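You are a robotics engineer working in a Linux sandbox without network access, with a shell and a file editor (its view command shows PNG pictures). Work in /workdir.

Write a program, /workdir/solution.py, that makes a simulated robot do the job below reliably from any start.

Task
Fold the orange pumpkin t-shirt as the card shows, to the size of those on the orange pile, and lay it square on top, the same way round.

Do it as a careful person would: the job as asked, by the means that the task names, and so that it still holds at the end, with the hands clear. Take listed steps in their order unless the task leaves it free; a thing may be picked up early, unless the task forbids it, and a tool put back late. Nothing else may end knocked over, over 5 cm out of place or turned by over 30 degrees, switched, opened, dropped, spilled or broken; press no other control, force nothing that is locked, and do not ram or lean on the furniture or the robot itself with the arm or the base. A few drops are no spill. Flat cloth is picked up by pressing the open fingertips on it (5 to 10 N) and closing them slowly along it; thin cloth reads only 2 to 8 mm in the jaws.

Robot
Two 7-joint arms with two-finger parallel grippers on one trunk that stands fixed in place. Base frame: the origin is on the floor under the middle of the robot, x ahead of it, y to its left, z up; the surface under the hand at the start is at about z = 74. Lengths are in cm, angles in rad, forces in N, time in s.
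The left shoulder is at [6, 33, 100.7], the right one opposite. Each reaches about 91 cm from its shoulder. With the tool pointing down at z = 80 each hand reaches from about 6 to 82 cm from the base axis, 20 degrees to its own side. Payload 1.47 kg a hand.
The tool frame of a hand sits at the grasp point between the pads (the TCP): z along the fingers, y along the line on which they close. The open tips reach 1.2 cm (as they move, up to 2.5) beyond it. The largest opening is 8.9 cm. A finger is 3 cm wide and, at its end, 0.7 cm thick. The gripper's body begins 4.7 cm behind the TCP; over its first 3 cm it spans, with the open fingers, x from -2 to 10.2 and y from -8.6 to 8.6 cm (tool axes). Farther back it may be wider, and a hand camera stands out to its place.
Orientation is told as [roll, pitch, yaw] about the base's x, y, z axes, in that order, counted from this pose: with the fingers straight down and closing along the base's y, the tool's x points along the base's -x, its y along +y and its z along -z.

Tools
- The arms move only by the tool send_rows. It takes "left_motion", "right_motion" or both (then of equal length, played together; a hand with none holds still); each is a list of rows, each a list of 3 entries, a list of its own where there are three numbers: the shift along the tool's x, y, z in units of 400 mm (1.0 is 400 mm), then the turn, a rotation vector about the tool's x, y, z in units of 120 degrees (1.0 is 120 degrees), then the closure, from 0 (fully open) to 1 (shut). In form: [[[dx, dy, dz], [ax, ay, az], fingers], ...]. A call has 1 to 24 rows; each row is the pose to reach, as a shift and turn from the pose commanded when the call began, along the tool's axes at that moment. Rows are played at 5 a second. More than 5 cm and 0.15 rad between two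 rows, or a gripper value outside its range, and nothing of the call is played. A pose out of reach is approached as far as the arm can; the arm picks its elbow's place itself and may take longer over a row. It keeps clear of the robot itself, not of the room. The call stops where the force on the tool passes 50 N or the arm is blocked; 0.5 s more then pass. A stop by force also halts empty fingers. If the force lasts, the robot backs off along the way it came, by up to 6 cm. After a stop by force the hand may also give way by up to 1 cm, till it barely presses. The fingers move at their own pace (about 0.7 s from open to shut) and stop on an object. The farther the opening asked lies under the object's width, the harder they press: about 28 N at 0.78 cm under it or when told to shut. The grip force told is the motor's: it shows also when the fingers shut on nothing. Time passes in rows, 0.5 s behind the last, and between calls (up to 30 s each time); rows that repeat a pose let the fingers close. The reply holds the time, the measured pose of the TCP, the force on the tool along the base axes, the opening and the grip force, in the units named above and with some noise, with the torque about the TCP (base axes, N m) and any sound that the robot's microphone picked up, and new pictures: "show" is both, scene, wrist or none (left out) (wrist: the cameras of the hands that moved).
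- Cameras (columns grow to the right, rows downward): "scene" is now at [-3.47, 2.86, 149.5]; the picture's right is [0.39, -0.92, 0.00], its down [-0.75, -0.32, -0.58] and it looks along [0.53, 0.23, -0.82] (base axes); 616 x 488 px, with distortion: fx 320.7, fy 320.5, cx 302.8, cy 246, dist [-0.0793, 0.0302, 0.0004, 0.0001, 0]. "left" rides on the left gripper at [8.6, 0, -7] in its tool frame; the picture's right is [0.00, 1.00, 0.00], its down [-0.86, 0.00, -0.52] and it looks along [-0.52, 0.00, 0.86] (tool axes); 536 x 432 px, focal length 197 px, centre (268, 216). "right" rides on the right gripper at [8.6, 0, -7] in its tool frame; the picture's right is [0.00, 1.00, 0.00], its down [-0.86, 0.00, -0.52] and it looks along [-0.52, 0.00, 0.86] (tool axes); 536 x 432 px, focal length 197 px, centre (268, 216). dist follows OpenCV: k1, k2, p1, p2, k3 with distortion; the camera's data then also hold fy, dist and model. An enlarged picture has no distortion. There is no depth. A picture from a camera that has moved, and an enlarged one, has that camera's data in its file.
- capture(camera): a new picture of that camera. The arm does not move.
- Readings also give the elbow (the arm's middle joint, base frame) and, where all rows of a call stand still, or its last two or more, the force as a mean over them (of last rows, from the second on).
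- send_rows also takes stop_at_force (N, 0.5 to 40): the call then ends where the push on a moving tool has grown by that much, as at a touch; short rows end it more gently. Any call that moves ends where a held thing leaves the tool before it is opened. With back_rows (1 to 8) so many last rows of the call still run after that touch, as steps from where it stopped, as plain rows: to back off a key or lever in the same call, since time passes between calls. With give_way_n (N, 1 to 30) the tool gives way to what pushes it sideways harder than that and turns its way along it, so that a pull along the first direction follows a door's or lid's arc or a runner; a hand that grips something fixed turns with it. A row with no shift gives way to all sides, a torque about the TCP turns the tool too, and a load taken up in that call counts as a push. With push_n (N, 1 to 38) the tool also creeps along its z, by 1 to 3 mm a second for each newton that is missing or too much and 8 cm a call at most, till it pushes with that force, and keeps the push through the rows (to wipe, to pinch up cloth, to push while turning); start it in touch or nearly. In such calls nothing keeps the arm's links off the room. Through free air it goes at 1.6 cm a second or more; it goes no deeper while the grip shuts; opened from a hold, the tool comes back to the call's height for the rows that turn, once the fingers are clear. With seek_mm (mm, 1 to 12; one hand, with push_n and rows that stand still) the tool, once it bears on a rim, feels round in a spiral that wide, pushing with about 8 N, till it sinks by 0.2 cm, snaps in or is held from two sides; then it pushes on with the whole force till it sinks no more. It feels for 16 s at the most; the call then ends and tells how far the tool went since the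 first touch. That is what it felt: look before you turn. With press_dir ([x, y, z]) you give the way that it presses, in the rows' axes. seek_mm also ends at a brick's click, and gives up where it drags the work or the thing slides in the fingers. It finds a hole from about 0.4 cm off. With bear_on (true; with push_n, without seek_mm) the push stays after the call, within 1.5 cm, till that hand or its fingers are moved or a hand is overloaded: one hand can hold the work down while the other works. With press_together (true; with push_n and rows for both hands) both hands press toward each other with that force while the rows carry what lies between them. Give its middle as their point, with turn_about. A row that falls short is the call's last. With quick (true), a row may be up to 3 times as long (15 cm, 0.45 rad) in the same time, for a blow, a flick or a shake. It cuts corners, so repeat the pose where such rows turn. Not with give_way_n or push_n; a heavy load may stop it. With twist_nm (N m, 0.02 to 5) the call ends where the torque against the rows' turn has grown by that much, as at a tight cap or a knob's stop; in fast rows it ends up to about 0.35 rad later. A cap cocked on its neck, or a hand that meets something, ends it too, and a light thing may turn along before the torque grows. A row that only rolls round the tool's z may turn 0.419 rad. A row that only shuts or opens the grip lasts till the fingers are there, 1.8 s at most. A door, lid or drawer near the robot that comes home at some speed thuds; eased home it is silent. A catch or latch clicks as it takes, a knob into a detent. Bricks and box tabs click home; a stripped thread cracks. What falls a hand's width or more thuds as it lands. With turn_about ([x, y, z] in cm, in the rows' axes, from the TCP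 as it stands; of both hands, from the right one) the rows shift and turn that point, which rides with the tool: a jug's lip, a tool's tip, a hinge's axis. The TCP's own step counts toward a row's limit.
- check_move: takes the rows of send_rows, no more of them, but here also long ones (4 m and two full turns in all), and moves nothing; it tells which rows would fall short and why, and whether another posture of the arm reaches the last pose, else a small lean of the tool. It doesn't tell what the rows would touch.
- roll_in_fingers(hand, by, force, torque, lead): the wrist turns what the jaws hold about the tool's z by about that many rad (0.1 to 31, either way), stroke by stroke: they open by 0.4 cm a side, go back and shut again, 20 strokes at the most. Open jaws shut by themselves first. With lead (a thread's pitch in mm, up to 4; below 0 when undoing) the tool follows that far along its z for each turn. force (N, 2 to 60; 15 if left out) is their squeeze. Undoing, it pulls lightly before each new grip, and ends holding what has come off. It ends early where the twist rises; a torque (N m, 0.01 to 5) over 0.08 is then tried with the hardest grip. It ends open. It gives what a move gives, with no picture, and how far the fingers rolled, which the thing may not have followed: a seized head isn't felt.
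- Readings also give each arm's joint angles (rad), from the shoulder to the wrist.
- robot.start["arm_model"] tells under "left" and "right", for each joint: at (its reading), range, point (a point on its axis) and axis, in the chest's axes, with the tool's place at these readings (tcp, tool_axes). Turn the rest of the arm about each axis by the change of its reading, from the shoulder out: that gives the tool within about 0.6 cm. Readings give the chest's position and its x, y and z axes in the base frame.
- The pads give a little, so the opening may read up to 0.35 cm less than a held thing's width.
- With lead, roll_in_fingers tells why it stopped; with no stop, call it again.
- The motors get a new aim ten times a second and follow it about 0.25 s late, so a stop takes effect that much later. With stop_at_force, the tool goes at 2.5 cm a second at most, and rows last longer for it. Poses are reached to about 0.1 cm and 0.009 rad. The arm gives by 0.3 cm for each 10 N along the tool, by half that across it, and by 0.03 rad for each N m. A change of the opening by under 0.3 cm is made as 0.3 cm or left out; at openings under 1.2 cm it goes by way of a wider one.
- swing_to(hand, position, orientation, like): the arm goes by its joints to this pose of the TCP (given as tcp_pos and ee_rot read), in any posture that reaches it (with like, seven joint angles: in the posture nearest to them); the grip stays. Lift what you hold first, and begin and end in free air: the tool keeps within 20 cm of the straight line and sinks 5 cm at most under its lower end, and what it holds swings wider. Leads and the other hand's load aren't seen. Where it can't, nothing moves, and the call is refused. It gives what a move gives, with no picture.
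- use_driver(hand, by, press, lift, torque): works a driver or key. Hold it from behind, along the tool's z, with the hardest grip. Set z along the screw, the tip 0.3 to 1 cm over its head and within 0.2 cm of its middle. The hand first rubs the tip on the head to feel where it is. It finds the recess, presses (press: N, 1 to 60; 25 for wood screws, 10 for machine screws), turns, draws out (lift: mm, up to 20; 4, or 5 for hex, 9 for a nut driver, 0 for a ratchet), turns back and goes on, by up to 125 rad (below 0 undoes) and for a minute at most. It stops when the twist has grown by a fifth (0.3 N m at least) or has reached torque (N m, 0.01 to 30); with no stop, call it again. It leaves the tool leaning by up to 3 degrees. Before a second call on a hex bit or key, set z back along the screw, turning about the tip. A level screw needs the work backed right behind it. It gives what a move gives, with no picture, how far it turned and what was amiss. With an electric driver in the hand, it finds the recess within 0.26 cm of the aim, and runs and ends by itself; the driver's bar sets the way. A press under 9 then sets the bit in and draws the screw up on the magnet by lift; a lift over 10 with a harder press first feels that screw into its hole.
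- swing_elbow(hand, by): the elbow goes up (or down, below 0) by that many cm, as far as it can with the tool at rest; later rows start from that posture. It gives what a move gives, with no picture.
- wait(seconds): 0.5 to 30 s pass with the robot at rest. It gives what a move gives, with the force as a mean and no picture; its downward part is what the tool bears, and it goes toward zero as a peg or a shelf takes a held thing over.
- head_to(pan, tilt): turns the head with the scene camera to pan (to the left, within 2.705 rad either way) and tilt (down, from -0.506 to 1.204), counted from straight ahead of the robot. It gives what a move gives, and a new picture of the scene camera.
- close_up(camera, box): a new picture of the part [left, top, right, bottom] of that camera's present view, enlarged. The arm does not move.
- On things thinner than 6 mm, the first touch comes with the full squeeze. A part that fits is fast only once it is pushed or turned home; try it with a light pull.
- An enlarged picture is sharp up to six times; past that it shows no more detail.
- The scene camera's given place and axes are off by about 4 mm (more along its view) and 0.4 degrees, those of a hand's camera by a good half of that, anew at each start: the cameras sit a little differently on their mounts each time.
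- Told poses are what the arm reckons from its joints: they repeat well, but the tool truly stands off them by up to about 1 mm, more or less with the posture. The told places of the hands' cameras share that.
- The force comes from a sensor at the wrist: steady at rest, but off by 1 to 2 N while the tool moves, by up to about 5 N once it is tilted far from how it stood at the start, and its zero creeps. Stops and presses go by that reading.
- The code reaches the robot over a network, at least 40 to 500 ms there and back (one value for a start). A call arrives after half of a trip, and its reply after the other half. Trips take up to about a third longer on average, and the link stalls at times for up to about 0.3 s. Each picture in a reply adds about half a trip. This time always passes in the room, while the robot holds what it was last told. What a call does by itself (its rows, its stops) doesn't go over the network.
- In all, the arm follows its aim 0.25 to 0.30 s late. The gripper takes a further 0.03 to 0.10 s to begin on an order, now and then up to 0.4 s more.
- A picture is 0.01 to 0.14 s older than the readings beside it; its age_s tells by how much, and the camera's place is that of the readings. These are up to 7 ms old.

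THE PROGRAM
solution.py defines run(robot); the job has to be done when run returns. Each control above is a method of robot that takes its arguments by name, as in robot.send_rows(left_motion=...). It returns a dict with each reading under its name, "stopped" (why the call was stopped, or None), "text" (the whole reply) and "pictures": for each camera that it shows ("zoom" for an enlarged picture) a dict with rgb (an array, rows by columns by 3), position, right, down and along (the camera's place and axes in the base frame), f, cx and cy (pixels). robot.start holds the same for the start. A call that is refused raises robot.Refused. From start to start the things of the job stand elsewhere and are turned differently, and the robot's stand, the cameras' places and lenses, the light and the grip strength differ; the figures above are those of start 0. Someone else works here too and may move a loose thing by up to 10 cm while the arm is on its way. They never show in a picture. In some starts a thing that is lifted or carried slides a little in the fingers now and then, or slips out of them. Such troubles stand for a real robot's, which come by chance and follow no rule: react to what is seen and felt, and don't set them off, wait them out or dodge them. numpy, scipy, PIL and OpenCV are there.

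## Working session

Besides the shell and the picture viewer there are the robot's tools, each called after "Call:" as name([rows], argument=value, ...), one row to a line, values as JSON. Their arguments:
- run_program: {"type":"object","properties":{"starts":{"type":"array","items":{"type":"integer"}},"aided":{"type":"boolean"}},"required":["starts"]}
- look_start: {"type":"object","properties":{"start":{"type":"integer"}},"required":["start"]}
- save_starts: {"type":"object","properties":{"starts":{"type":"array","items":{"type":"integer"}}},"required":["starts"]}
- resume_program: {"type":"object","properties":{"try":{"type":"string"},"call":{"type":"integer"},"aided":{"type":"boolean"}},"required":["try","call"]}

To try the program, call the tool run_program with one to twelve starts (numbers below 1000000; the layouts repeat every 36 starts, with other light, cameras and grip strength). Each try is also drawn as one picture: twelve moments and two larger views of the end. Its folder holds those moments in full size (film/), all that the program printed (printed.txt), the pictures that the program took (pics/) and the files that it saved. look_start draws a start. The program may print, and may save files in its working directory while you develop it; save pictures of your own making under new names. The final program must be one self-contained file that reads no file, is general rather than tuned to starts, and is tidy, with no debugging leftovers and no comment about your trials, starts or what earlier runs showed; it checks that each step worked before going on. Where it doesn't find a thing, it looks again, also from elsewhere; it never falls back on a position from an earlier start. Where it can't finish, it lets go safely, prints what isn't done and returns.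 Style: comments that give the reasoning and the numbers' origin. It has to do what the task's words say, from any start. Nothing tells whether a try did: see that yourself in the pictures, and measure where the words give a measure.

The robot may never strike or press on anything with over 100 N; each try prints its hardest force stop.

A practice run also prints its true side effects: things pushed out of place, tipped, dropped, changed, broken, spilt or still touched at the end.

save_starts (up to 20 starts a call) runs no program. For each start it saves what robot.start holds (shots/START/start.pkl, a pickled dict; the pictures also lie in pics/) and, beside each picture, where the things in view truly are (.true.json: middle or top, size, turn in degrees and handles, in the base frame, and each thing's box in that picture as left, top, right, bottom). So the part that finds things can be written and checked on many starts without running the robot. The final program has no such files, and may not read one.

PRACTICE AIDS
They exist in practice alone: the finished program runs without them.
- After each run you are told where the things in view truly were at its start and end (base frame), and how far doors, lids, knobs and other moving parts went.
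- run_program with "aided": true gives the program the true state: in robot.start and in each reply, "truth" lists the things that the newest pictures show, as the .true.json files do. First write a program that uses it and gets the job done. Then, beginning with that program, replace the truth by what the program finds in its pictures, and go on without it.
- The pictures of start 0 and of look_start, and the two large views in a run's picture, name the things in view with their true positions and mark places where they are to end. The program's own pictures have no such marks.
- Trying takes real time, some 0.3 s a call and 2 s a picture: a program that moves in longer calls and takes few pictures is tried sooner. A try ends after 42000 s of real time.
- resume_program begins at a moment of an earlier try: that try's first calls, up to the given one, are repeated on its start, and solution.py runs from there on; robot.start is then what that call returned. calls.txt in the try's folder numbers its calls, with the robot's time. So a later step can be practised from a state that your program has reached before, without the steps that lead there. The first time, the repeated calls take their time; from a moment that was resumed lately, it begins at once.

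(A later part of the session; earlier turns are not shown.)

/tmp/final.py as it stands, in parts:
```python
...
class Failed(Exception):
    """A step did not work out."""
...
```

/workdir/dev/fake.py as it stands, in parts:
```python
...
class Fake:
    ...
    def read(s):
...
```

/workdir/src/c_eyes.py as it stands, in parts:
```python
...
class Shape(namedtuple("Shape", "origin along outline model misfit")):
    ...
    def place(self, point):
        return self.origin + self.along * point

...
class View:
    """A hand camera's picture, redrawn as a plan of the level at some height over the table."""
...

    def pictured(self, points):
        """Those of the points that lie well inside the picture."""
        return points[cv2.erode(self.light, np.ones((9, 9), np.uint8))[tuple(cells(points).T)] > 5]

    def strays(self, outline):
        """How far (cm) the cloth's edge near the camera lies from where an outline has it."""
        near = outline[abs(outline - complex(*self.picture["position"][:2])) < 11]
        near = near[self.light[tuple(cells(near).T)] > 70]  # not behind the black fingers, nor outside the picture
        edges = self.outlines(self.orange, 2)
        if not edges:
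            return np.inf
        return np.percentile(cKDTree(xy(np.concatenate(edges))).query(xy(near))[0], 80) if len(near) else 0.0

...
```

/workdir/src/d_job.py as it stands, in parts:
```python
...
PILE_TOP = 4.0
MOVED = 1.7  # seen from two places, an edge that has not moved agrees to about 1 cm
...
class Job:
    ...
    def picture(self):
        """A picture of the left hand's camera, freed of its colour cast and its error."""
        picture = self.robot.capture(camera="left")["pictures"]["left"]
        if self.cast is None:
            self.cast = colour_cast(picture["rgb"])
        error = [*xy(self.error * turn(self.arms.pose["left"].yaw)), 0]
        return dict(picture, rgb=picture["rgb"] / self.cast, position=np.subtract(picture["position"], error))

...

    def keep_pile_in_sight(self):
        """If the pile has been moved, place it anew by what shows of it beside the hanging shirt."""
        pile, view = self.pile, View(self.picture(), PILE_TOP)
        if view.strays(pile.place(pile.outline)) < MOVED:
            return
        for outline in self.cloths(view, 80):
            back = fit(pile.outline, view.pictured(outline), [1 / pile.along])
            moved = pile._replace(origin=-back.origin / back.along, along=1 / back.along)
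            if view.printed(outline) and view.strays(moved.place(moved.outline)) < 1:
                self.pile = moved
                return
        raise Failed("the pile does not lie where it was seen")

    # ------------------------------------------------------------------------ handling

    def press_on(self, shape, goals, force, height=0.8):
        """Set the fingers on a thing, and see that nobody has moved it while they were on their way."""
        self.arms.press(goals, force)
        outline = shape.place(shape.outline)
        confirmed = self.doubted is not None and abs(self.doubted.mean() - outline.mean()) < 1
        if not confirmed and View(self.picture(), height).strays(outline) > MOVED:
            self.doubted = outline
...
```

```bash
cd /workdir && sed -n 251,480p src/d_job.py; cat src/e_run.py; cat dev/mk.sh dev/sum.sh; cat dev/hook.py dev/devjob.py dev/t_all.py
```

```text
                for hand, side in SIDE.items()}

    # ------------------------------------------------------------------------ the card's steps

    def flip(self):
        """Lift the shirt by its right side till it hangs, and lay it down toward the robot."""
        arms, shirt = self.arms, self.shirt
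        grips = {"left": self.side_grip(28.3 - 23j, 1j, 3), "right": self.side_grip(2 - HEM, 1j, 3)}
        self.pinch(grips)
        # It hangs with the collar end a little low, or the shoulders would curl round.
        tilt = turn(12 * DEG)
        first, last = shirt.along / tilt, LAID_ALONG * tilt
        origin = complex(self.edge + 15, self.limit + 7.5)
        start, end = arms.pose["right"].at, origin + LAID_ALONG * (2 + 12j)
        span = (arms.pose["left"].at - start) / first
        drop = ((shirt.place(shirt.outline) - start) / first).imag.max()
        swing = np.angle(last / first)
        near = 1j * last

        def both(at, z, swung, rolled, lean):
            """The right hand there, and the left one where the shirt, turned so far, has its grip."""
            poses = {}
            for hand, grip in grips.items():
                offset = span if hand == "left" else 0j
                mirror = -2 * np.angle(grip.inward / (1j * first)) * rolled / 180
                poses[hand] = Pose(
                    at + first * turn(swing * swung) * complex(offset.real, offset.imag * np.cos(rolled * DEG)),
                    z - offset.imag * np.sin(rolled * DEG), grip.yaw + swing * swung + mirror, -near * lean * DEG, 0)
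            return poses

        top = end - near * (drop - 1)
        self.lift([both(start, 2.2, 0, 20, 0), both(start + 3j * first, 10, 0.1, 60, 0),
                   both(0.55 * start + 0.45 * top, 0.75 * drop, 0.7, 80, 25), both(top, drop + 0.5, 1, 90, 40)], 16)
        self.lay([both(end - near * drop * out, drop * high, 1, rolled, lean) for out, high, rolled, lean in (
            (0.85, 0.9, 92, 40), (0.46, 0.53, 110, 30), (0.17, 0.24, 140, 15), (0, 0.07, 180, 0))], 16)
        self.let_go({hand: 1j * LAID_ALONG for hand in HANDS})
        self.see_shirt(origin + LAID_ALONG * SPREAD.mean(), LAID_ALONG)

    def fold_side(self, side):
        """Fold the left (1) or right (-1) side in, by its cuff and its hem corner."""
        arms, shirt = self.arms, self.shirt

        def own(point):
            return complex(point.real, side * point.imag)

        # The middle line runs up to the collar, at a known distance from the left edge, which was
        # laid down last and lies smooth; the right one may lie rucked.
        collar = (shirt.corner(NECK, 1 + 0.2j, 2.5) + shirt.corner(NECK.conjugate(), 1 - 0.2j, 2.5)) / 2
        half = HEM - 0.45j if side > 0 else 0.5j * HEM_WIDTH  # a corner that was pinched stays a little short
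        foot = shirt.edge(3 + half, 1j) - half
        shirt = self.shirt = shirt.reframed(foot - 3, collar)
        grips = {"left": self.side_grip(own(0.35 * CUFF_LOW + 0.65 * CUFF_TOP), own(-1j * (CUFF_TOP - CUFF_LOW)), 3),
                 "right": self.side_grip(shirt.corner(own(HEM), own(-1 + 1j)) + 2, own(-1j), 2)}
        self.pinch(grips)
        # Each hand goes in an arc round a line a little outside the fold, since the bend takes up
        # cloth and letting go draws the sleeve on. The arc is flattened, so it never pulls taut.
        hinge = {"left": WIDTH / 2 + 0.95, "right": HEM_WIDTH / 2 + 0.2}
        landing = {"left": 1.7 if side > 0 else 2.3, "right": 1.7}  # the second sleeve lands on the first
        across = -1j * side * shirt.along

        def on_arc(hand, part):
            start, grip = arms.pose[hand].at, grips[hand]
            radius = own((start - shirt.origin) / shirt.along).imag - hinge[hand]
            return Pose(start + across * radius * (1 - np.cos(np.pi * part)),
                        0.3 + (landing[hand] - 0.3) * part + 0.8 * radius * np.sin(np.pi * part),
                        grip.yaw - 2 * np.angle(grip.inward / across) * part, -across * 25 * DEG * part, 0)

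        stations = [{hand: on_arc(hand, part) for hand in HANDS} for part in eased(14)]
        self.lift(stations[:4], 24)
        self.lay(stations[4:], 24)
        self.let_go({hand: -shirt.along * np.conj(grip.inward / shirt.along) for hand, grip in grips.items()})
        self.see_shirt(shirt.place((ONE_SIDE_IN if side > 0 else STRIP).mean()), shirt.along)

    def draw_near(self):
        """Bring the far sleeve away from the card, so that the hand has room over it. The fingers
        stand by the leading edge: cloth that is drawn stays smooth, cloth that is pushed rucks."""
        self.slide({"left": 32 + 1.8j, "right": 7 + 1.8j}, 0, [(complex(self.edge + 10.5, self.limit + 11), 83 * DEG)])

    def strip_origin(self, bearing):
        """Where the hem lies, for the strip to have that bearing and its collar by the table's edge."""
        return complex(self.edge - 36 * np.cos(bearing) + 12 * np.sin(bearing), self.limit + 11.5)

    def turn_strip(self):
        """Swing the hem away from the robot, so that the hands can take it side by side."""
        bearings = np.linspace(self.shirt.bearing(), np.pi, 6)[1:]
        self.slide({"left": 31, "right": 6}, -np.pi, [(self.strip_origin(bearing), bearing) for bearing in bearings])

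    def fold_hem(self):
        """Draw the strip straight and wholly onto the table, then bring the hem up to the collar."""
        arms, shirt = self.arms, self.shirt
        self.pinch(self.end_grips(0, 2.4))
        start = dict(arms.pose)
        pull, radius, shoulders = 5.0, 16.2, 30.0

        def station(angle, turned=0.0):
            """The fold mirrors a turn of the strip, so the line of the hands turns twice as far."""
            part, way = angle / np.pi, radius * (1 - np.cos(angle)) * turn(turned) - pull
            return {hand: pose.moved(shirt.along * (way + 2 * turned * part * SPACING * SIDE[hand]),
                                     z=1.5 + 1.7 * part + 0.85 * radius * np.sin(angle),
                                     lean=pose.lean - shirt.along * 15 * DEG * (1 - part))
                    for hand, pose in start.items()}

        # The pull turns the strip by up to 3 degrees; the hem has to follow, or the fold would run aslant.
        drift = self.lift([station(angle * DEG) for angle in range(0, 91, 10)], 14, lambda: self.see_drift(shoulders))
        self.lay([station(angle * DEG, drift / shoulders) for angle in range(100, 181, 10)], 14)
        self.let_go({hand: shirt.along for hand in HANDS})
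        self.see_shirt(shirt.place(NECK.real - LENGTH / 2 - pull), shirt.along)

    def beside_shirt(self):
        """Where both hands reach the pile with their fingers leant alike, 3 cm from the folded shirt."""
        return complex(49, self.shirt.place(self.shirt.outline).imag.max() + WIDTH / 2 + 3)

    def fetch_pile(self):
        """The right hand cannot reach the pile: slide it beside the folded shirt for a while."""
        arms, pile = self.arms, self.pile
        self.press_on(pile, {"left": Pose(pile.origin, PILE_TOP + 0.5, pile.bearing())}, 4, PILE_TOP)
        self.home = self.home or pile
        self.pile = pile._replace(origin=self.beside_shirt())
        arms.move({"left": arms.pose["left"]._replace(at=self.pile.origin, yaw=0)}, 10, push=3)

    def turn_onto_pile(self):
        """Lift the folded shirt by its fold till it hangs, and lay it on the pile, collar first."""
        arms, shirt = self.arms, self.shirt
        self.pinch(self.end_grips(-LENGTH / 2, 3.1, 12 * DEG))
        self.lift([{hand: arms.pose[hand].moved(shirt.along * back, z=z) for hand in HANDS}
                   for back, z in ((0.5, 4), (4, 11), (10, 17), (12, 21), (8, PILE_TOP + 21))],
                  14, self.keep_pile_in_sight)
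        pile = self.pile

        def both(u, z, lean):
            poses = {hand: Pose(pile.place(u + 1j * SPACING * side), PILE_TOP + z,
                                pile.bearing() + side * 90 * DEG, pile.along * (lean * DEG - 1j * side * SPLAY), 0)
                     for hand, side in SIDE.items()}
            # Both hands lean alike, and only round the fold's own line, or they would wring it.
            more = in_reach("right", poses["right"], pile.along).lean - poses["right"].lean
            return {hand: pose._replace(lean=pose.lean + more) for hand, pose in poses.items()}

        self.lay([both(9.85, 21, 20), both(9.85, 17, 20)], 12)
        self.lay([both(2.35, 10, 20), both(-2.65, 4.5, 20), both(-6.85, 2.4, 20)], 9)
        arms.move({hand: arms.pose[hand].moved(-2.0 * pile.along, 0.8, gap=5) for hand in HANDS}, rows=4)
        self.laid = True
        arms.move({hand: arms.pose[hand].moved((2j * side - 2) * pile.along, 5, lean=0j)
                   for hand, side in SIDE.items()}, 10)

    def smooth_stack(self):
        """Pat the shirt flat, then measure the stack's outline against the bare pile's, by the card's 15 mm."""
        pile = self.pile
        self.pile = self.see_pile(pile.origin)
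        self.pat([u + v for u in (3.5, 0, -3.5, -7) for v in (1.7j, -1.7j)])
        stack = self.pile = self.see_pile(pile.origin)
        outline, bare = xy((stack.place(stack.outline) - pile.origin) / pile.along), xy(pile.outline)
        over = np.append(outline.max(0) - bare.max(0), bare.min(0) - outline.min(0)).max()
        length, width = np.ptp(outline, axis=0)
        print(f"The stack measures {width:.1f} x {length:.1f} cm; its edges are within {over:.1f} cm of the pile's.")
        if abs(np.angle(stack.along / pile.along)) > 10 * DEG:
            raise Failed("it lies askew")
        if max(over, abs(length - LENGTH), abs(width - WIDTH)) > 1.5:
            raise Failed("its size or its edges are off")

    def push_pile(self, goal, part, skew):
        """Push the pile by its lowest shirt, along that part of a smooth curve to the goal. The open
        fingers make a fence that steers it, as long as it goes the way that the fence faces.
        The top is turned by skew against the lowest shirt; gives the skew that is seen afterwards."""
        arms, pile = self.arms, self.pile
        third = 1j * abs(goal.origin - pile.origin) / 3 / skew
        a, b, c, d = pile.origin, pile.place(third), goal.place(-third), goal.origin
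        t = np.linspace(0, part, 13)
        middles = (1 - t) ** 3 * a + 3 * t * (1 - t) * ((1 - t) * b + t * c) + t ** 3 * d
        ways = unit((1 - t) ** 2 * (b - a) + 2 * t * (1 - t) * (c - b) + t ** 2 * (d - c))

        def fence(i, back=0.0):
            # Leant forward, the fingers touch only with their corners, half way up that shirt.
            return Pose(middles[i] + ways[i] * (0.7j - 10.35 - back), 0.65, np.angle(ways[i]), ways[i] * 16 * DEG)

        arms.travel({"left": fence(0, 4)})
        arms.move({"left": fence(0)}, 5)
        arms.move({"left": [fence(i) for i in range(1, len(t))]}, 9)
        arms.move({"left": fence(-1, 4)}, 10)
        self.pile = self.see_pile(middles[-1])
        return turn(np.clip(np.angle(1j * self.pile.along / ways[-1]), -5 * DEG, 5 * DEG))

    def return_pile(self):
        """Push the pile back to where it stood, with a look on the way."""
        home, skew = self.home, 1
        for _ in range(4):
            pile = self.pile
            way = (home.origin - pile.origin) / pile.along
            if way.imag < 1.5:
                break
            # The fence loses the pile in bends of under about 17 cm radius.
            aside, angle = way.imag ** 2 / 100, way.imag / 60
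            goal = pile._replace(origin=pile.place(np.clip(way.real, -aside, aside) + 1j * way.imag),
                                 along=pile.along * turn(np.clip(np.angle(home.along / pile.along), -angle, angle)))
            try:
                skew = self.push_pile(goal, 0.65 if way.imag > 28 else 1, skew)
            except Failed:
                self.pile = self.see_pile(self.arms.pose["left"].at + 10j)
        if abs(self.pile.origin - home.origin) > 4 or abs(np.angle(self.pile.along / home.along)) > 20 * DEG:
            raise Failed("it has strayed from the fingers")

    def next_step(self):
        """Do what the shirt, as it was last seen, calls for."""
        shirt = self.shirt
        if shirt.model is SPREAD:
            self.flip() if self.face_up else self.fold_side(1)
        elif shirt.model is ONE_SIDE_IN:
            self.draw_near() if shirt.place(CUFF_TOP.conjugate()).real > self.edge + 41 else self.fold_side(-1)
        elif shirt.model is STRIP:
            astray = abs(shirt.origin - self.strip_origin(np.pi)) > 4 or abs(shirt.bearing() - np.pi) > 10 * DEG
            self.turn_strip() if astray else self.fold_hem()
        else:
            self.pile = self.see_pile(self.pile.origin)
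            self.fetch_pile() if abs(self.pile.origin - self.beside_shirt()) > 3 else self.turn_onto_pile()

    def fold_and_lay(self):
        for _ in range(14):  # eight steps, and some to spare
            try:
                self.next_step()
            except Failed as trouble:
                print(f"Looking again, as {trouble}.")
                self.set_down()
                if not self.laid:
                    self.see_shirt(self.shirt.middle(), self.shirt.along)
            if self.laid:
                return
        raise Failed("too many steps have gone wrong")



def run(robot):
    job = Job(robot)
    try:
        job.survey()
        job.calibrate()
        job.fold_and_lay()
        job.smooth_stack()
    except Failed as trouble:
        print(f"Not done: the shirt does not lie folded and square on the pile, as {trouble}.")
    try:
        job.set_down()
        if job.home:
            job.return_pile()
        job.arms.rise()
    except Failed as trouble:
        print(f"Not done: the pile is not back in its place with the hands clear, as {trouble}.")
#!/bin/bash
cd /workdir; cat src/*.py dev/hook.py dev/devjob.py dev/$1.py > solution.py; python3 -m py_compile solution.py
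#!/bin/bash
# summary of runs
cd /workdir
for d in runs/$1_*; do echo "== $d"; grep -E "SEEN|TEXT|STOP|REFUSED|face up|NOTE|Error" $d/log.txt | grep -vE "^ +TEXT (hardest press[^|]*\| )?stops so far: [0-9]+, the hardest at [0-9]+ N$" | cut -c1-220; grep TRUTH $d/log.txt | tail -1 | cut -c1-260; cat $d/printed.txt; done

# ---- dev hooks
import time as _time, traceback as _tb
_T0 = _time.time()
_LOG = open("log.txt", "w")
def log(*a):
    print(*a, file=_LOG, flush=True)
def c1(z):
    return f"({z.real:.1f},{z.imag:.1f})"
class Spy:
    def __init__(s, robot):
        s._r = robot; s.start = robot.start; s.Refused = robot.Refused; s.n = 0; s.told = None; s.truth = robot.start.get("truth")
    def __getattr__(s, name):
        def call(**kw):
            s.n += 1
            who = [f.name for f in _tb.extract_stack() if f.filename.endswith("solution.py") and f.name not in ("call", "send", "move", "run", "order", "next_step", "fold_and_lay", "follow", "travel")]
            try:
                r = getattr(s._r, name)(**kw)
            except s.Refused as e:
                log(s.n, name, who, "REFUSED", e); raise
            line = f"{s.n} {name} {'/'.join(who)} t={r.get('clock')} w={_time.time()-_T0:.0f}"
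            if r.get("stopped"): line += " STOP " + r["stopped"]
            if "left_tcp_pos" in r:
                for h in HANDS:
                    if name == "send_rows" and h + "_motion" not in kw: continue
                    line += f"\n     {h[0]} {np.round(r[h+'_tcp_pos'],1).tolist()} F{r[h+'_force']} g{r[h+'_finger_gap']} q{np.round(r[h+'_joint angles'],2).tolist()}"
                extra = [l for l in r["text"].split("\n") if l and not l.startswith(("left_", "right_", "left joints", "right joints", "chest", "head", "clock", "truth"))]
                if extra: line += "\n     TEXT " + " | ".join(extra)[:400]
            if r.get("truth") and r.get("pictures"):
                s.truth = r["truth"]
                t = [[x.get(k) for k in ("centre", "top_z", "own_corners", "neck")] if x["name"].startswith("orange pump") else [x["centre"], x["yaw"]] for x in r["truth"] if "t-shirt" in x["name"]]
                if t != s.told: line += f"\n     TRUTH {t}"
                s.told = t
            log(line)
            return r
        return call
def zoom(job, P, size=30, cam="scene"):
    P = np.array(P, float)
    if cam == "scene":
        if not hasattr(job, "scene"): job.scene = job.robot.start.get("pictures", {}).get("scene") or job.robot.capture(camera="scene")["pictures"]["scene"]
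        c = job.scene; W, H = 616, 488
    else:
        p, R = job.arms.pose[cam].frame(); W, H = 536, 432
        c = dict(position=p + R @ [8.6, 0, -7], right=R @ [0, 1, 0], down=R @ [-.856, 0, -.517], along=R @ [-.517, 0, .856], f=197.2, cx=268, cy=216)
    d = P - c["position"]; z = d @ c["along"]
    u = c["cx"] + c["f"] * (d @ c["right"]) / z; v = c["cy"] + c["f"] * (d @ c["down"]) / z
    r = c["f"] * size / 2 / z
    try:
        return job.robot.close_up(camera=cam, box=[int(max(0, u - r * W / H)), int(max(0, v - r)), int(min(W, u + r * W / H)), int(min(H, v + r))])['pictures']['zoom']
    except job.robot.Refused:
        pass
def which(robot):
    """the start number, from the first pose"""
    p = robot.start.get("left_tcp_pos", [0, 0, 0])
    return min(STARTS, key=lambda s: np.linalg.norm(np.subtract(STARTS[s], p)))
STARTS = {0: [39.71, 41.65, 104.35], 1: [42.02, 45.41, 105.11], 2: [33.86, 52.75, 105.34], 3: [39.23, 49.15, 108.24], 4: [39.94, 50.02, 106.93], 5: [40.54, 43.21, 104.3], 6: [39.68, 50.33, 105.16], 7: [44.37, 46.22, 104.1], 8: [36.61, 53.19, 107.75], 9: [39.0, 51.06, 106.58], 10: [36.74, 44.43, 98.96], 11: [36.85, 49.43, 99.84], 12: [40.77, 49.33, 108.21], 13: [34.53, 45.08, 101.79], 14: [40.38, 48.27, 108.21], 15: [34.98, 44.78, 101.9], 16: [38.48, 51.23, 106.82], 17: [45.34, 48.78, 103.5], 18: [39.11, 51.38, 108.17], 19: [42.99, 47.45, 106.89]}
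class Dev(Job):
    def calibrate(self):
        super().calibrate(); t = [x for x in self.robot.truth or [] if x["name"].startswith("orange pump")]
        if t:
            c = t[0]["own_corners"]; hem = complex(c[0][0] + c[1][0], c[0][1] + c[1][1]) / 2
            log(f"NOTE error {self.error:.2f} left {self.shirt.origin - hem:.2f}")
    def see_shirt(self, middle, along, *yaw):
        super().see_shirt(middle, along, *yaw)
        if yaw: return
        s = self.shirt; o = s.outline; m = s.place(s.model.mean())
        log("SEEN", c1(s.origin), f"{np.angle(s.along)/DEG:.1f} off {c1((m-middle)/along)} misfit {s.misfit:.2f} area {area(o):.0f}/{area(s.model):.0f} up {self.face_up} u {o.real.min():.1f}..{o.real.max():.1f} v {o.imag.min():.1f}..{o.imag.max():.1f}", self.top())
        self.keep(s, zoom(self, [m.real, m.imag, 74], 28 if s.model is PACKET else 52, "left"), 1.5 if s.model is PACKET else .8)
    def smooth_stack(self):
        try: super().smooth_stack()
        finally:
            mid = self.pile.origin; ps = []
            for d in (-4j, 4j):
                self.look(mid + d, 0, 36); ps.append(zoom(self, [mid.real, mid.imag, 80], 27, "left"))
            import pickle; pickle.dump((mid, ps), open("s.pkl", "wb"))
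    def let_go(self, away):
        w = V["watch"] and any(f.name == "fold_side" for f in _tb.extract_stack())
        if not w: return super().let_go(away)
        move = self.arms.move
        def watched(*a, **k):
            self.near(); move(*a, **k)
        self.arms.move = watched
        try: super().let_go(away)
        finally: del self.arms.move
        self.near()
    def near(self):
        self.nn = getattr(self, "nn", 0) + 1
        cv2.imwrite(f"n{self.nn:02d}.png", np.asarray(self.picture()["rgb"])[150:330, 128:408, ::-1])
    def top(self):
        return [t["top_z"] for t in self.robot.truth or [] if t["name"].startswith("orange pump")]
    def see_pile(self, near):
        s = super().see_pile(near); o = s.outline
        log("SEEN PILE", c1(s.origin), f"{np.angle(s.along)/DEG:.1f} off {c1(s.origin-near)} misfit {s.misfit:.2f} u {o.real.min():.1f}..{o.real.max():.1f} v {o.imag.min():.1f}..{o.imag.max():.1f}", self.top())
        if self.laid:
            m = s.origin; self.keep(s, zoom(self, [m.real, m.imag, 79], 29, "left"), 6)
        return s
    def keep(self, s, p, h):
        if p is None: return
        mid, k = (0j, 16) if s.model is PACKET else (20 + 0j, 8)
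        g = (mid.real + (184 - np.arange(368))[:, None] / k) + 1j * ((200 - np.arange(400)) / k)
        W = s.place(g)
        rays = np.dstack([W.real, W.imag, np.full(W.shape, TABLE + h)]) - p['position']; d = rays @ p['along']
        im = cv2.remap(np.asarray(p['rgb']), (p['cx'] - .5 + p['f'] * (rays @ p['right']) / d).astype(np.float32), (p['cy'] - .5 + p['f'] * (rays @ p['down']) / d).astype(np.float32), cv2.INTER_CUBIC)[:, :, ::-1].copy()
        for q in s.model[::3]: cv2.circle(im, (int(200 - q.imag * k), int(184 - (q - mid).real * k)), 1, (255, 0, 0), -1)
        self.kept = getattr(self, "kept", 0) + 1
        cv2.imwrite(f"k{self.kept:02d}.png", im)
_strays = View.strays
def _s(self, o):
    r = _strays(self, o); log(f"strays {r:.2f}"); return r
View.strays = _s
ROOM = {}
_room = room_between
def room_between(p):
    r = _room(p); k = "/".join(f.name for f in _tb.extract_stack(limit=12) if f.name in ("flip", "fold_side", "draw_near", "turn_strip", "fold_hem", "fetch_pile", "turn_onto_pile", "push_pile", "survey", "look", "travel"))
    ROOM[k] = min(ROOM.get(k, 99), float(r)); return r
V = dict(watch=False)
_sd = Job.see_drift
def _sd2(self, u):
    r = _sd(self, u); log(f"NOTE drift {r:.2f}"); return r
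Job.see_drift = _sd2
_run = run
def run(robot):
    global Job
    Job = Dev
    try: _run(Spy(robot))
    except Exception: log(_tb.format_exc()); raise
    log("NOTE room", {k: round(v, 1) for k, v in ROOM.items() if v < 6})
_sv = Job.survey
def _sv2(self):
    import os
    _sv(self)
    if os.getcwd().endswith("start109"): self.limit += 5
    log(f"NOTE edge {self.edge:.1f} limit {self.limit:.1f}")
Job.survey = _sv2
```

```bash
cd /workdir && cat dev/ed.py && python3 - <<'E'
import sys; sys.path.insert(0,'dev')
import re
p='src/d_job.py'; s=open(p).read()
a=s.index("    def keep_pile_in_sight"); b=s.index("    # ------------------------------------------------------------------------ handling")
s=s[:a]+'''    def keep_pile_in_sight(self):
        """See by what shows of it beside the hanging shirt that nobody has moved the pile."""
        if View(self.picture(), PILE_TOP).strays(self.pile.place(self.pile.outline)) > MOVED:
            raise Failed("the pile does not lie where it was seen")

'''+s[b:]
open(p,'w').write(s)
p='src/c_eyes.py'; s=open(p).read()
a=s.index("    def pictured"); b=s.index("    def strays")
s=s[:a]+s[b:]
open(p,'w').write(s)
E
dev/mk.sh t_all; cat src/*.py > /tmp/final.py; python3 dev/fake.py /tmp/final.py 29 -10 42+76j | tail -5
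```

```text
def sub(f,a,b):
    s=open(f).read(); assert s.count(a)==1,(f,a,s.count(a)); open(f,'w').write(s.replace(a,b))
def between(f,a,b,new):
    s=open(f).read(); i=s.index(a); j=s.index(b,i) if b else len(s); open(f,'w').write(s[:i]+new+s[j:])
A,B,C,D,E=('/workdir/src/'+n+'.py' for n in ('a_head','b_arms','c_eyes','d_job','e_run'))
The stack measures 16.0 x 18.4 cm; its edges are within -0.4 cm of the pile's.
{}
t 316 pile (42+76j) shirt None roll {'left': [-1.56, 2.88], 'right': [-2.55, 2.63]} {'flipl': 0, 'flipr': 0, 'fold_sidel': 0, 'fold_sider': 0, 'fold_heml': 4, 'fold_hemr': 4, 'turn_onto_pilel': 13, 'turn_onto_piler': 13} unused [] (9.1+0j)
```

Call:
run_program(starts=[88,109,81,75,78,83], aided=true)

```text
start 88: the program ran to its end; ended at 352 s after 193 calls; force stops 0; side effects: none; picture: runs/039_start88/film.png
truly, at the start (base frame, cm): orange pumpkin t-shirt middle [55.1, 26.1, 74.2], its own corners (two of the hem, then the upper outer ends) [[33.9, 40.3, 74.2], [35.3, 10.2, 74.2], [66.2, 3.6, 74.3], [64.2, 49.6, 74.3]], the middle of its top edge [73.1, 26.9, 74.2], 100% lying open; fudge bar middle [44.5, -12.5, 75.1], turned -4.0 degrees; orange treat box left inner wall middle [45.0, -24.2, 74.1], turned to 0.0 degrees (shut 90.0, open 0.0); folded pumpkin t-shirt middle [47.2, 64.8, 77.0], turned -94.0 degrees; folded pumpkin t-shirt middle [46.5, 64.1, 75.0], turned -97.0 degrees; orange treat box left wall top middle [45.0, -26.9, 74.1], turned to 0.0 degrees (shut 90.0, open 0.0); orange treat box left outer wall middle [45.0, -29.7, 74.1], turned to -0.0 degrees (shut 90.0, open 0.0); orange treat box left back ear middle [52.6, -30.2, 74.1], turned to 0.0 degrees (shut 90.0, open 0.0); orange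 treat box left front ear middle [37.4, -30.2, 74.1], turned to -0.0 degrees (shut 90.0, open 0.0)
truly, at the end (base frame, cm): orange pumpkin t-shirt middle [46.5, 64.5, 79.1], its own corners (two of the hem, then the upper outer ends) [[55.3, 66.8, 78.9], [54.3, 61.7, 78.8], [51.4, 67.5, 79.9], [46.0, 60.7, 79.3]], the middle of its top edge [57.3, 64.9, 78.3], 29% lying open; orange treat box left front ear middle [37.4, -30.2, 74.1], turned to -0.0 degrees (shut 90.0, open 0.0); orange treat box left wall top middle [45.0, -26.9, 74.1], turned to 0.0 degrees (shut 90.0, open 0.0); orange treat box left outer wall middle [45.0, -29.7, 74.1], turned to -0.0 degrees (shut 90.0, open 0.0); orange treat box left inner wall middle [45.0, -24.2, 74.1], turned to 0.0 degrees (shut 90.0, open 0.0); orange treat box front wall middle [37.3, -41.0, 74.1], turned to 0.0 degrees (shut 90.0, open 0.0); fudge bar middle [44.5, -12.5, 75.1], turned -4.0 degrees; orange treat box middle [45.0, -41.0, 74.1], turned -90.0 degrees; orange treat box left back ear middle [52.6, -30.2, 74.1], turned to 0.0 degrees (shut 90.0, open 0.0); folded pumpkin t-shirt middle [47.7, 64.7, 77.0], turned -92.0 degrees; orange treat box back wall middle [52.7, -41.0, 74.1], turned to -0.0 degrees (shut 90.0, open 0.0); folded pumpkin t-shirt middle [47.1, 64.1, 75.0], turned -94.0 degrees; orange treat box right front ear middle [37.4, -51.8, 74.1], turned to -0.0 degrees (shut 90.0, open 0.0); orange treat box left lid wing middle [60.4, -31.5, 74.1], turned to 0.0 degrees (shut 90.0, open 0.0); orange treat box right outer wall middle [45.0, -52.3, 74.1], turned to -0.0 degrees (shut 90.0, open 0.0); orange treat box lid middle [60.2, -41.0, 74.1], turned to -0.0 degrees (shut 90.0, open 0.0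)
truly, parts that move: orange treat box left inner wall turns from 90 (shut) to 0 (open) degrees: 0 at the start, 0 to 0 on the way, 0 at the end; orange treat box left wall top turns from 90 (shut) to 0 (open) degrees: 0 at the start, 0 to 0 on the way, 0 at the end; orange treat box left outer wall turns from 90 (shut) to 0 (open) degrees: -0 at the start, -0 to -0 on the way, -0 at the end; orange treat box left back ear turns from 90 (shut) to 0 (open) degrees: 0 at the start, 0 to 0 on the way, 0 at the end; orange treat box left front ear turns from 90 (shut) to 0 (open) degrees: -0 at the start, -0 to -0 on the way, -0 at the end; orange treat box left lid wing turns from 90 (shut) to 0 (open) degrees: 0 at the start, 0 to 0 on the way, 0 at the end; orange treat box back wall turns from 90 (shut) to 0 (open) degrees: -0 at the start, -0 to -0 on the way, -0 at the end; orange treat box front wall turns from 90 (shut) to 0 (open) degrees: 0 at the start, 0 to 0 on the way, 0 at the end
The stack measures 17.1 x 20.1 cm; its edges are within 1.0 cm of the pile's.

start 109: the program ran to its end; ended at 394 s after 194 calls; force stops 0; side effects: none; picture: runs/039_start109/film.png
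truly, at the start (base frame, cm): orange pumpkin t-shirt middle [60.7, 35.1, 74.2], its own corners (two of the hem, then the upper outer ends) [[39.4, 49.0, 74.2], [41.1, 19.0, 74.2], [72.0, 12.7, 74.3], [69.5, 58.7, 74.3]], the middle of its top edge [78.7, 36.1, 74.2], 100% lying open; fudge bar middle [49.5, -7.5, 75.1], turned -4.0 degrees; orange treat box left inner wall middle [50.0, -19.2, 74.1], turned to 0.0 degrees (shut 90.0, open 0.0); orange treat box left wall top middle [50.0, -21.9, 74.1], turned to 0.0 degrees (shut 90.0, open 0.0); folded pumpkin t-shirt middle [51.5, 70.1, 77.0], turned -90.0 degrees; orange treat box left outer wall middle [50.0, -24.7, 74.1], turned to -0.0 degrees (shut 90.0, open 0.0); folded pumpkin t-shirt middle [51.0, 69.4, 75.0], turned -93.0 degrees; orange treat box left front ear middle [42.4, -25.2, 74.1], turned to -0.0 degrees (shut 90.0, open 0.0); orange treat box left back ear middle [57.6, -25.2, 74.1], turned to 0.0 degrees (shut 90.0, open 0.0)
truly, at the end (base frame, cm): orange pumpkin t-shirt middle [50.7, 70.3, 79.2], its own corners (two of the hem, then the upper outer ends) [[58.6, 74.8, 78.5], [58.5, 65.7, 78.9], [55.5, 73.6, 79.9], [52.5, 66.8, 79.0]], the middle of its top edge [61.5, 70.0, 78.1], 28% lying open; orange treat box left front ear middle [42.4, -25.2, 74.1], turned to -0.0 degrees (shut 90.0, open 0.0); orange treat box front wall middle [42.3, -36.0, 74.1], turned to 0.0 degrees (shut 90.0, open 0.0); orange treat box left outer wall middle [50.0, -24.7, 74.1], turned to -0.0 degrees (shut 90.0, open 0.0); orange treat box left wall top middle [50.0, -21.9, 74.1], turned to 0.0 degrees (shut 90.0, open 0.0); orange treat box left inner wall middle [50.0, -19.2, 74.1], turned to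 0.0 degrees (shut 90.0, open 0.0); orange treat box middle [50.0, -36.0, 74.1], turned -90.0 degrees; folded pumpkin t-shirt middle [51.2, 70.2, 77.0], turned -90.0 degrees; orange treat box right front ear middle [42.4, -46.8, 74.1], turned to -0.0 degrees (shut 90.0, open 0.0); orange treat box left back ear middle [57.6, -25.2, 74.1], turned to 0.0 degrees (shut 90.0, open 0.0); folded pumpkin t-shirt middle [50.7, 69.7, 75.0], turned -93.0 degrees; fudge bar middle [49.5, -7.5, 75.1], turned -4.0 degrees; orange treat box back wall middle [57.7, -36.0, 74.1], turned to -0.0 degrees (shut 90.0, open 0.0); orange treat box right outer wall middle [50.0, -47.3, 74.1], turned to -0.0 degrees (shut 90.0, open 0.0); orange treat box right wall top middle [50.0, -50.1, 74.1], turned to 0.0 degrees (shut 90.0, open 0.0); orange treat box right inner wall middle [50.0, -52.8, 74.1], turned to 0.0 degrees (shut 90.0, open 0.0)
truly, parts that move: orange treat box left inner wall turns from 90 (shut) to 0 (open) degrees: 0 at the start, 0 to 0 on the way, 0 at the end; orange treat box left wall top turns from 90 (shut) to 0 (open) degrees: 0 at the start, 0 to 0 on the way, 0 at the end; orange treat box left outer wall turns from 90 (shut) to 0 (open) degrees: -0 at the start, -0 to -0 on the way, -0 at the end; orange treat box left front ear turns from 90 (shut) to 0 (open) degrees: -0 at the start, -0 to -0 on the way, -0 at the end; orange treat box left back ear turns from 90 (shut) to 0 (open) degrees: 0 at the start, 0 to 0 on the way, 0 at the end; orange treat box left lid wing turns from 90 (shut) to 0 (open) degrees: 0 at the start, 0 to 0 on the way, 0 at the end; orange treat box front wall turns from 90 (shut) to 0 (open) degrees: 0 at the start, 0 to 0 on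 the way, 0 at the end; orange treat box back wall turns from 90 (shut) to 0 (open) degrees: -0 at the start, -0 to -0 on the way, -0 at the end
The stack measures 17.0 x 20.2 cm; its edges are within 1.6 cm of the pile's.
Not done: the shirt does not lie folded and square on the pile, as its size or its edges are off.

start 81: the program ran to its end; ended at 399 s after 193 calls; force stops 0; side effects: none; picture: runs/039_start81/film.png
truly, at the start (base frame, cm): orange pumpkin t-shirt middle [53.4, 29.9, 74.2], its own corners (two of the hem, then the upper outer ends) [[32.2, 43.9, 74.2], [33.7, 13.8, 74.2], [64.6, 7.4, 74.3], [62.3, 53.4, 74.3]], the middle of its top edge [71.4, 30.8, 74.2], 100% lying open; fudge bar middle [44.5, -7.5, 75.1], turned -4.0 degrees; orange treat box left inner wall middle [45.0, -19.2, 74.1], turned to 0.0 degrees (shut 90.0, open 0.0); orange treat box left wall top middle [45.0, -21.9, 74.1], turned to 0.0 degrees (shut 90.0, open 0.0); folded pumpkin t-shirt middle [49.9, 72.5, 77.0], turned -86.0 degrees; orange treat box left outer wall middle [45.0, -24.7, 74.1], turned to -0.0 degrees (shut 90.0, open 0.0); folded pumpkin t-shirt middle [49.5, 71.8, 75.0], turned -89.0 degrees; orange treat box left back ear middle [52.6, -25.3, 74.1], turned to 0.0 degrees (shut 90.0, open 0.0); orange treat box left front ear middle [37.4, -25.3, 74.1], turned to -0.0 degrees (shut 90.0, open 0.0)
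truly, at the end (base frame, cm): orange pumpkin t-shirt middle [49.3, 72.4, 79.2], its own corners (two of the hem, then the upper outer ends) [[56.8, 76.7, 78.7], [58.1, 69.9, 78.6], [53.2, 77.5, 80.1], [52.1, 68.0, 79.0]], the middle of its top edge [59.7, 72.6, 78.2], 28% lying open; orange treat box left front ear middle [37.4, -25.3, 74.1], turned to -0.0 degrees (shut 90.0, open 0.0); orange treat box front wall middle [37.3, -36.0, 74.1], turned to 0.0 degrees (shut 90.0, open 0.0); orange treat box left outer wall middle [45.0, -24.7, 74.1], turned to -0.0 degrees (shut 90.0, open 0.0); orange treat box left wall top middle [45.0, -21.9, 74.1], turned to 0.0 degrees (shut 90.0, open 0.0); orange treat box left inner wall middle [45.0, -19.2, 74.1], turned to 0.0 degrees (shut 90.0, open 0.0); orange treat box middle [45.0, -36.0, 74.1], turned -90.0 degrees; orange treat box left back ear middle [52.6, -25.3, 74.1], turned to 0.0 degrees (shut 90.0, open 0.0); orange treat box right front ear middle [37.4, -46.8, 74.1], turned to -0.0 degrees (shut 90.0, open 0.0); orange treat box back wall middle [52.7, -36.0, 74.1], turned to -0.0 degrees (shut 90.0, open 0.0); folded pumpkin t-shirt middle [49.9, 72.6, 77.0], turned -87.0 degrees; fudge bar middle [44.5, -7.5, 75.1], turned -4.0 degrees; orange treat box right outer wall middle [45.0, -47.3, 74.1], turned to -0.0 degrees (shut 90.0, open 0.0); folded pumpkin t-shirt middle [49.4, 71.9, 75.0], turned -90.0 degrees; orange treat box right wall top middle [45.0, -50.1, 74.1], turned to 0.0 degrees (shut 90.0, open 0.0); orange treat box left lid wing middle [60.4, -26.6, 74.1], turned to 0.0 degrees (shut 90.0, open 0.0)
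truly, parts that move: orange treat box left inner wall turns from 90 (shut) to 0 (open) degrees: 0 at the start, 0 to 0 on the way, 0 at the end; orange treat box left wall top turns from 90 (shut) to 0 (open) degrees: 0 at the start, 0 to 0 on the way, 0 at the end; orange treat box left outer wall turns from 90 (shut) to 0 (open) degrees: -0 at the start, -0 to -0 on the way, -0 at the end; orange treat box left back ear turns from 90 (shut) to 0 (open) degrees: 0 at the start, 0 to 0 on the way, 0 at the end; orange treat box left front ear turns from 90 (shut) to 0 (open) degrees: -0 at the start, -0 to -0 on the way, -0 at the end; orange treat box left lid wing turns from 90 (shut) to 0 (open) degrees: 0 at the start, 0 to 0 on the way, 0 at the end; orange treat box back wall turns from 90 (shut) to 0 (open) degrees: -0 at the start, -0 to -0 on the way, -0 at the end; orange treat box front wall turns from 90 (shut) to 0 (open) degrees: 0 at the start, 0 to 0 on the way, 0 at the end
The stack measures 16.8 x 19.8 cm; its edges are within 1.2 cm of the pile's.

start 75: the program ran to its end; ended at 420 s after 194 calls; force stops 0; side effects: none; picture: runs/039_start75/film.png
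truly, at the start (base frame, cm): orange pumpkin t-shirt middle [53.9, 34.4, 74.2], its own corners (two of the hem, then the upper outer ends) [[31.8, 47.0, 74.2], [35.3, 17.1, 74.2], [66.6, 12.8, 74.3], [61.2, 58.5, 74.3]], the middle of its top edge [71.8, 36.6, 74.2], 100% lying open; fudge bar middle [44.5, -7.5, 75.1], turned -4.0 degrees; orange treat box left inner wall middle [45.0, -19.2, 74.1], turned to 0.0 degrees (shut 90.0, open 0.0); orange treat box left wall top middle [45.0, -21.9, 74.1], turned to 0.0 degrees (shut 90.0, open 0.0); orange treat box left outer wall middle [45.0, -24.7, 74.1], turned to -0.0 degrees (shut 90.0, open 0.0); orange treat box left back ear middle [52.6, -25.3, 74.1], turned to 0.0 degrees (shut 90.0, open 0.0); orange treat box left front ear middle [37.4, -25.3, 74.1], turned to -0.0 degrees (shut 90.0, open 0.0); folded pumpkin t-shirt middle [46.4, 70.5, 77.0], turned -74.0 degrees; folded pumpkin t-shirt middle [46.0, 70.0, 75.0], turned -76.0 degrees; orange treat box left lid wing middle [60.4, -26.6, 74.1], turned to 0.0 degrees (shut 90.0, open 0.0)
truly, at the end (base frame, cm): orange pumpkin t-shirt middle [45.6, 69.8, 79.1], its own corners (two of the hem, then the upper outer ends) [[53.2, 75.4, 78.9], [53.9, 67.3, 79.0], [47.7, 76.1, 79.6], [47.7, 65.9, 79.2]], the middle of its top edge [55.8, 72.7, 78.2], 28% lying open; orange treat box left front ear middle [37.4, -25.3, 74.1], turned to -0.0 degrees (shut 90.0, open 0.0); orange treat box front wall middle [37.3, -36.0, 74.1], turned to 0.0 degrees (shut 90.0, open 0.0); orange treat box left outer wall middle [45.0, -24.7, 74.1], turned to -0.0 degrees (shut 90.0, open 0.0); orange treat box left wall top middle [45.0, -21.9, 74.1], turned to 0.0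 degrees (shut 90.0, open 0.0); orange treat box left inner wall middle [45.0, -19.2, 74.1], turned to 0.0 degrees (shut 90.0, open 0.0); orange treat box middle [45.0, -36.0, 74.1], turned -90.0 degrees; orange treat box left back ear middle [52.6, -25.3, 74.1], turned to 0.0 degrees (shut 90.0, open 0.0); orange treat box right front ear middle [37.4, -46.8, 74.1], turned to -0.0 degrees (shut 90.0, open 0.0); orange treat box back wall middle [52.7, -36.0, 74.1], turned to -0.0 degrees (shut 90.0, open 0.0); folded pumpkin t-shirt middle [46.4, 70.3, 77.0], turned -74.0 degrees; fudge bar middle [44.5, -7.5, 75.1], turned -4.0 degrees; orange treat box right outer wall middle [45.0, -47.3, 74.1], turned to -0.0 degrees (shut 90.0, open 0.0); folded pumpkin t-shirt middle [46.0, 70.0, 75.0], turned -77.0 degrees; orange treat box right wall top middle [45.0, -50.1, 74.1], turned to 0.0 degrees (shut 90.0, open 0.0); orange treat box left lid wing middle [60.4, -26.6, 74.1], turned to 0.0 degrees (shut 90.0, open 0.0)
truly, parts that move: orange treat box left inner wall turns from 90 (shut) to 0 (open) degrees: 0 at the start, 0 to 0 on the way, 0 at the end; orange treat box left wall top turns from 90 (shut) to 0 (open) degrees: 0 at the start, 0 to 0 on the way, 0 at the end; orange treat box left outer wall turns from 90 (shut) to 0 (open) degrees: -0 at the start, -0 to -0 on the way, -0 at the end; orange treat box left back ear turns from 90 (shut) to 0 (open) degrees: 0 at the start, 0 to 0 on the way, 0 at the end; orange treat box left front ear turns from 90 (shut) to 0 (open) degrees: -0 at the start, -0 to -0 on the way, -0 at the end; orange treat box left lid wing turns from 90 (shut) to 0 (open) degrees: 0 at the start, 0 to 0 on the way, 0 at the end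; orange treat box back wall turns from 90 (shut) to 0 (open) degrees: -0 at the start, -0 to -0 on the way, -0 at the end; orange treat box front wall turns from 90 (shut) to 0 (open) degrees: 0 at the start, 0 to 0 on the way, 0 at the end
The stack measures 16.6 x 20.2 cm; its edges are within 1.2 cm of the pile's.

start 78: the program ran to its end; ended at 384 s after 193 calls; force stops 0; side effects: none; picture: runs/039_start78/film.png
truly, at the start (base frame, cm): orange pumpkin t-shirt middle [58.3, 29.5, 74.2], its own corners (two of the hem, then the upper outer ends) [[37.2, 43.7, 74.2], [38.5, 13.6, 74.2], [69.4, 7.0, 74.3], [67.4, 52.9, 74.3]], the middle of its top edge [76.3, 30.3, 74.2], 100% lying open; fudge bar middle [49.5, -12.5, 75.1], turned -4.0 degrees; folded pumpkin t-shirt middle [55.0, 67.0, 77.0], turned -89.0 degrees; folded pumpkin t-shirt middle [54.5, 66.3, 75.0], turned -92.0 degrees; orange treat box left inner wall middle [50.0, -24.2, 74.1], turned to 0.0 degrees (shut 90.0, open 0.0); orange treat box left wall top middle [50.0, -26.9, 74.1], turned to 0.0 degrees (shut 90.0, open 0.0)
truly, at the end (base frame, cm): orange pumpkin t-shirt middle [54.4, 66.7, 79.2], its own corners (two of the hem, then the upper outer ends) [[63.2, 70.0, 78.4], [63.1, 62.9, 78.5], [60.3, 71.2, 80.1], [55.5, 63.4, 79.0]], the middle of its top edge [64.6, 66.8, 78.2], 27% lying open; orange treat box left front ear middle [42.4, -30.3, 74.1], turned to -0.0 degrees (shut 90.0, open 0.0); orange treat box left wall top middle [50.0, -26.9, 74.1], turned to 0.0 degrees (shut 90.0, open 0.0); orange treat box left inner wall middle [50.0, -24.2, 74.1], turned to 0.0 degrees (shut 90.0, open 0.0); orange treat box left outer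 wall middle [50.0, -29.7, 74.1], turned to -0.0 degrees (shut 90.0, open 0.0); orange treat box front wall middle [42.3, -41.0, 74.1], turned to 0.0 degrees (shut 90.0, open 0.0); fudge bar middle [49.5, -12.5, 75.1], turned -4.0 degrees; folded pumpkin t-shirt middle [55.6, 66.8, 77.0], turned -91.0 degrees; orange treat box middle [50.0, -41.0, 74.1], turned -90.0 degrees; orange treat box left back ear middle [57.6, -30.3, 74.1], turned to 0.0 degrees (shut 90.0, open 0.0); folded pumpkin t-shirt middle [55.0, 66.3, 75.0], turned -94.0 degrees; orange treat box right front ear middle [42.4, -51.8, 74.1], turned to -0.0 degrees (shut 90.0, open 0.0); orange treat box back wall middle [57.7, -41.0, 74.1], turned to -0.0 degrees (shut 90.0, open 0.0); orange treat box right outer wall middle [50.0, -52.3, 74.1], turned to -0.0 degrees (shut 90.0, open 0.0); orange treat box left lid wing middle [65.4, -31.6, 74.1], turned to 0.0 degrees (shut 90.0, open 0.0); orange treat box right wall top middle [50.0, -55.1, 74.1], turned to 0.0 degrees (shut 90.0, open 0.0)
truly, parts that move: orange treat box left inner wall turns from 90 (shut) to 0 (open) degrees: 0 at the start, 0 to 0 on the way, 0 at the end; orange treat box left wall top turns from 90 (shut) to 0 (open) degrees: 0 at the start, 0 to 0 on the way, 0 at the end; orange treat box left outer wall turns from 90 (shut) to 0 (open) degrees: -0 at the start, -0 to -0 on the way, -0 at the end; orange treat box left front ear turns from 90 (shut) to 0 (open) degrees: -0 at the start, -0 to -0 on the way, -0 at the end; orange treat box left back ear turns from 90 (shut) to 0 (open) degrees: 0 at the start, 0 to 0 on the way, 0 at the end; orange treat box left lid wing turns from 90 (shut) to 0 (open) degrees: 0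 at the start, 0 to 0 on the way, 0 at the end; orange treat box front wall turns from 90 (shut) to 0 (open) degrees: 0 at the start, 0 to 0 on the way, 0 at the end; orange treat box back wall turns from 90 (shut) to 0 (open) degrees: -0 at the start, -0 to -0 on the way, -0 at the end
The stack measures 16.4 x 20.0 cm; its edges are within 1.0 cm of the pile's.

start 83: the program ran to its end; ended at 385 s after 194 calls; force stops 0; side effects: none; picture: runs/039_start83/film.png
truly, at the start (base frame, cm): orange pumpkin t-shirt middle [51.7, 33.4, 74.2], its own corners (two of the hem, then the upper outer ends) [[30.5, 47.5, 74.2], [31.9, 17.4, 74.2], [62.9, 10.9, 74.3], [60.6, 56.9, 74.3]], the middle of its top edge [69.7, 34.3, 74.2], 100% lying open; fudge bar middle [44.5, -7.5, 75.1], turned -4.0 degrees; orange treat box left inner wall middle [45.0, -19.2, 74.1], turned to 0.0 degrees (shut 90.0, open 0.0); orange treat box left wall top middle [45.0, -21.9, 74.1], turned to 0.0 degrees (shut 90.0, open 0.0); orange treat box left outer wall middle [45.0, -24.7, 74.1], turned to -0.0 degrees (shut 90.0, open 0.0); orange treat box left back ear middle [52.6, -25.3, 74.1], turned to 0.0 degrees (shut 90.0, open 0.0); orange treat box left front ear middle [37.4, -25.3, 74.1], turned to -0.0 degrees (shut 90.0, open 0.0); folded pumpkin t-shirt middle [52.0, 72.2, 77.0], turned -89.0 degrees; orange treat box left lid wing middle [60.4, -26.6, 74.1], turned to 0.0 degrees (shut 90.0, open 0.0); folded pumpkin t-shirt middle [51.5, 71.5, 75.0], turned -92.0 degrees
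truly, at the end (base frame, cm): orange pumpkin t-shirt middle [51.3, 71.9, 79.1], its own corners (two of the hem, then the upper outer ends) [[60.1, 75.5, 78.5], [59.9, 68.2, 78.4], [56.2, 75.5, 80.0], [52.8, 67.9, 79.0]], the middle of its top edge [61.7, 72.2, 78.2], 29% lying open; orange treat box left front ear middle [37.4, -25.3, 74.1], turned to -0.0 degrees (shut 90.0, open 0.0); orange treat box front wall middle [37.3, -36.0, 74.1], turned to 0.0 degrees (shut 90.0, open 0.0); orange treat box left outer wall middle [45.0, -24.7, 74.1], turned to -0.0 degrees (shut 90.0, open 0.0); orange treat box left wall top middle [45.0, -21.9, 74.1], turned to 0.0 degrees (shut 90.0, open 0.0); orange treat box left inner wall middle [45.0, -19.2, 74.1], turned to 0.0 degrees (shut 90.0, open 0.0); orange treat box middle [45.0, -36.0, 74.1], turned -90.0 degrees; orange treat box left back ear middle [52.6, -25.3, 74.1], turned to 0.0 degrees (shut 90.0, open 0.0); orange treat box back wall middle [52.7, -36.0, 74.1], turned to -0.0 degrees (shut 90.0, open 0.0); orange treat box right front ear middle [37.4, -46.8, 74.1], turned to -0.0 degrees (shut 90.0, open 0.0); folded pumpkin t-shirt middle [52.5, 72.1, 77.0], turned -91.0 degrees; fudge bar middle [44.5, -7.5, 75.1], turned -4.0 degrees; orange treat box right outer wall middle [45.0, -47.3, 74.1], turned to -0.0 degrees (shut 90.0, open 0.0); folded pumpkin t-shirt middle [51.9, 71.5, 75.0], turned -94.0 degrees; orange treat box right wall top middle [45.0, -50.1, 74.1], turned to 0.0 degrees (shut 90.0, open 0.0); orange treat box left lid wing middle [60.4, -26.6, 74.1], turned to 0.0 degrees (shut 90.0, open 0.0)
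truly, parts that move: orange treat box left inner wall turns from 90 (shut) to 0 (open) degrees: 0 at the start, 0 to 0 on the way, 0 at the end; orange treat box left wall top turns from 90 (shut) to 0 (open) degrees: 0 at the start, 0 to 0 on the way, 0 at the end; orange treat box left outer wall turns from 90 (shut) to 0 (open) degrees: -0 at the start, -0 to -0 on the way, -0 at the end; orange treat box left back ear turns from 90 (shut) to 0 (open) degrees: 0 at the start, 0 to 0 on the way, 0 at the end; orange treat box left front ear turns from 90 (shut) to 0 (open) degrees: -0 at the start, -0 to -0 on the way, -0 at the end; orange treat box left lid wing turns from 90 (shut) to 0 (open) degrees: 0 at the start, 0 to 0 on the way, 0 at the end; orange treat box back wall turns from 90 (shut) to 0 (open) degrees: -0 at the start, -0 to -0 on the way, -0 at the end; orange treat box front wall turns from 90 (shut) to 0 (open) degrees: 0 at the start, 0 to 0 on the way, 0 at the end
The stack measures 17.2 x 20.0 cm; its edges are within 1.0 cm of the pile's.
```

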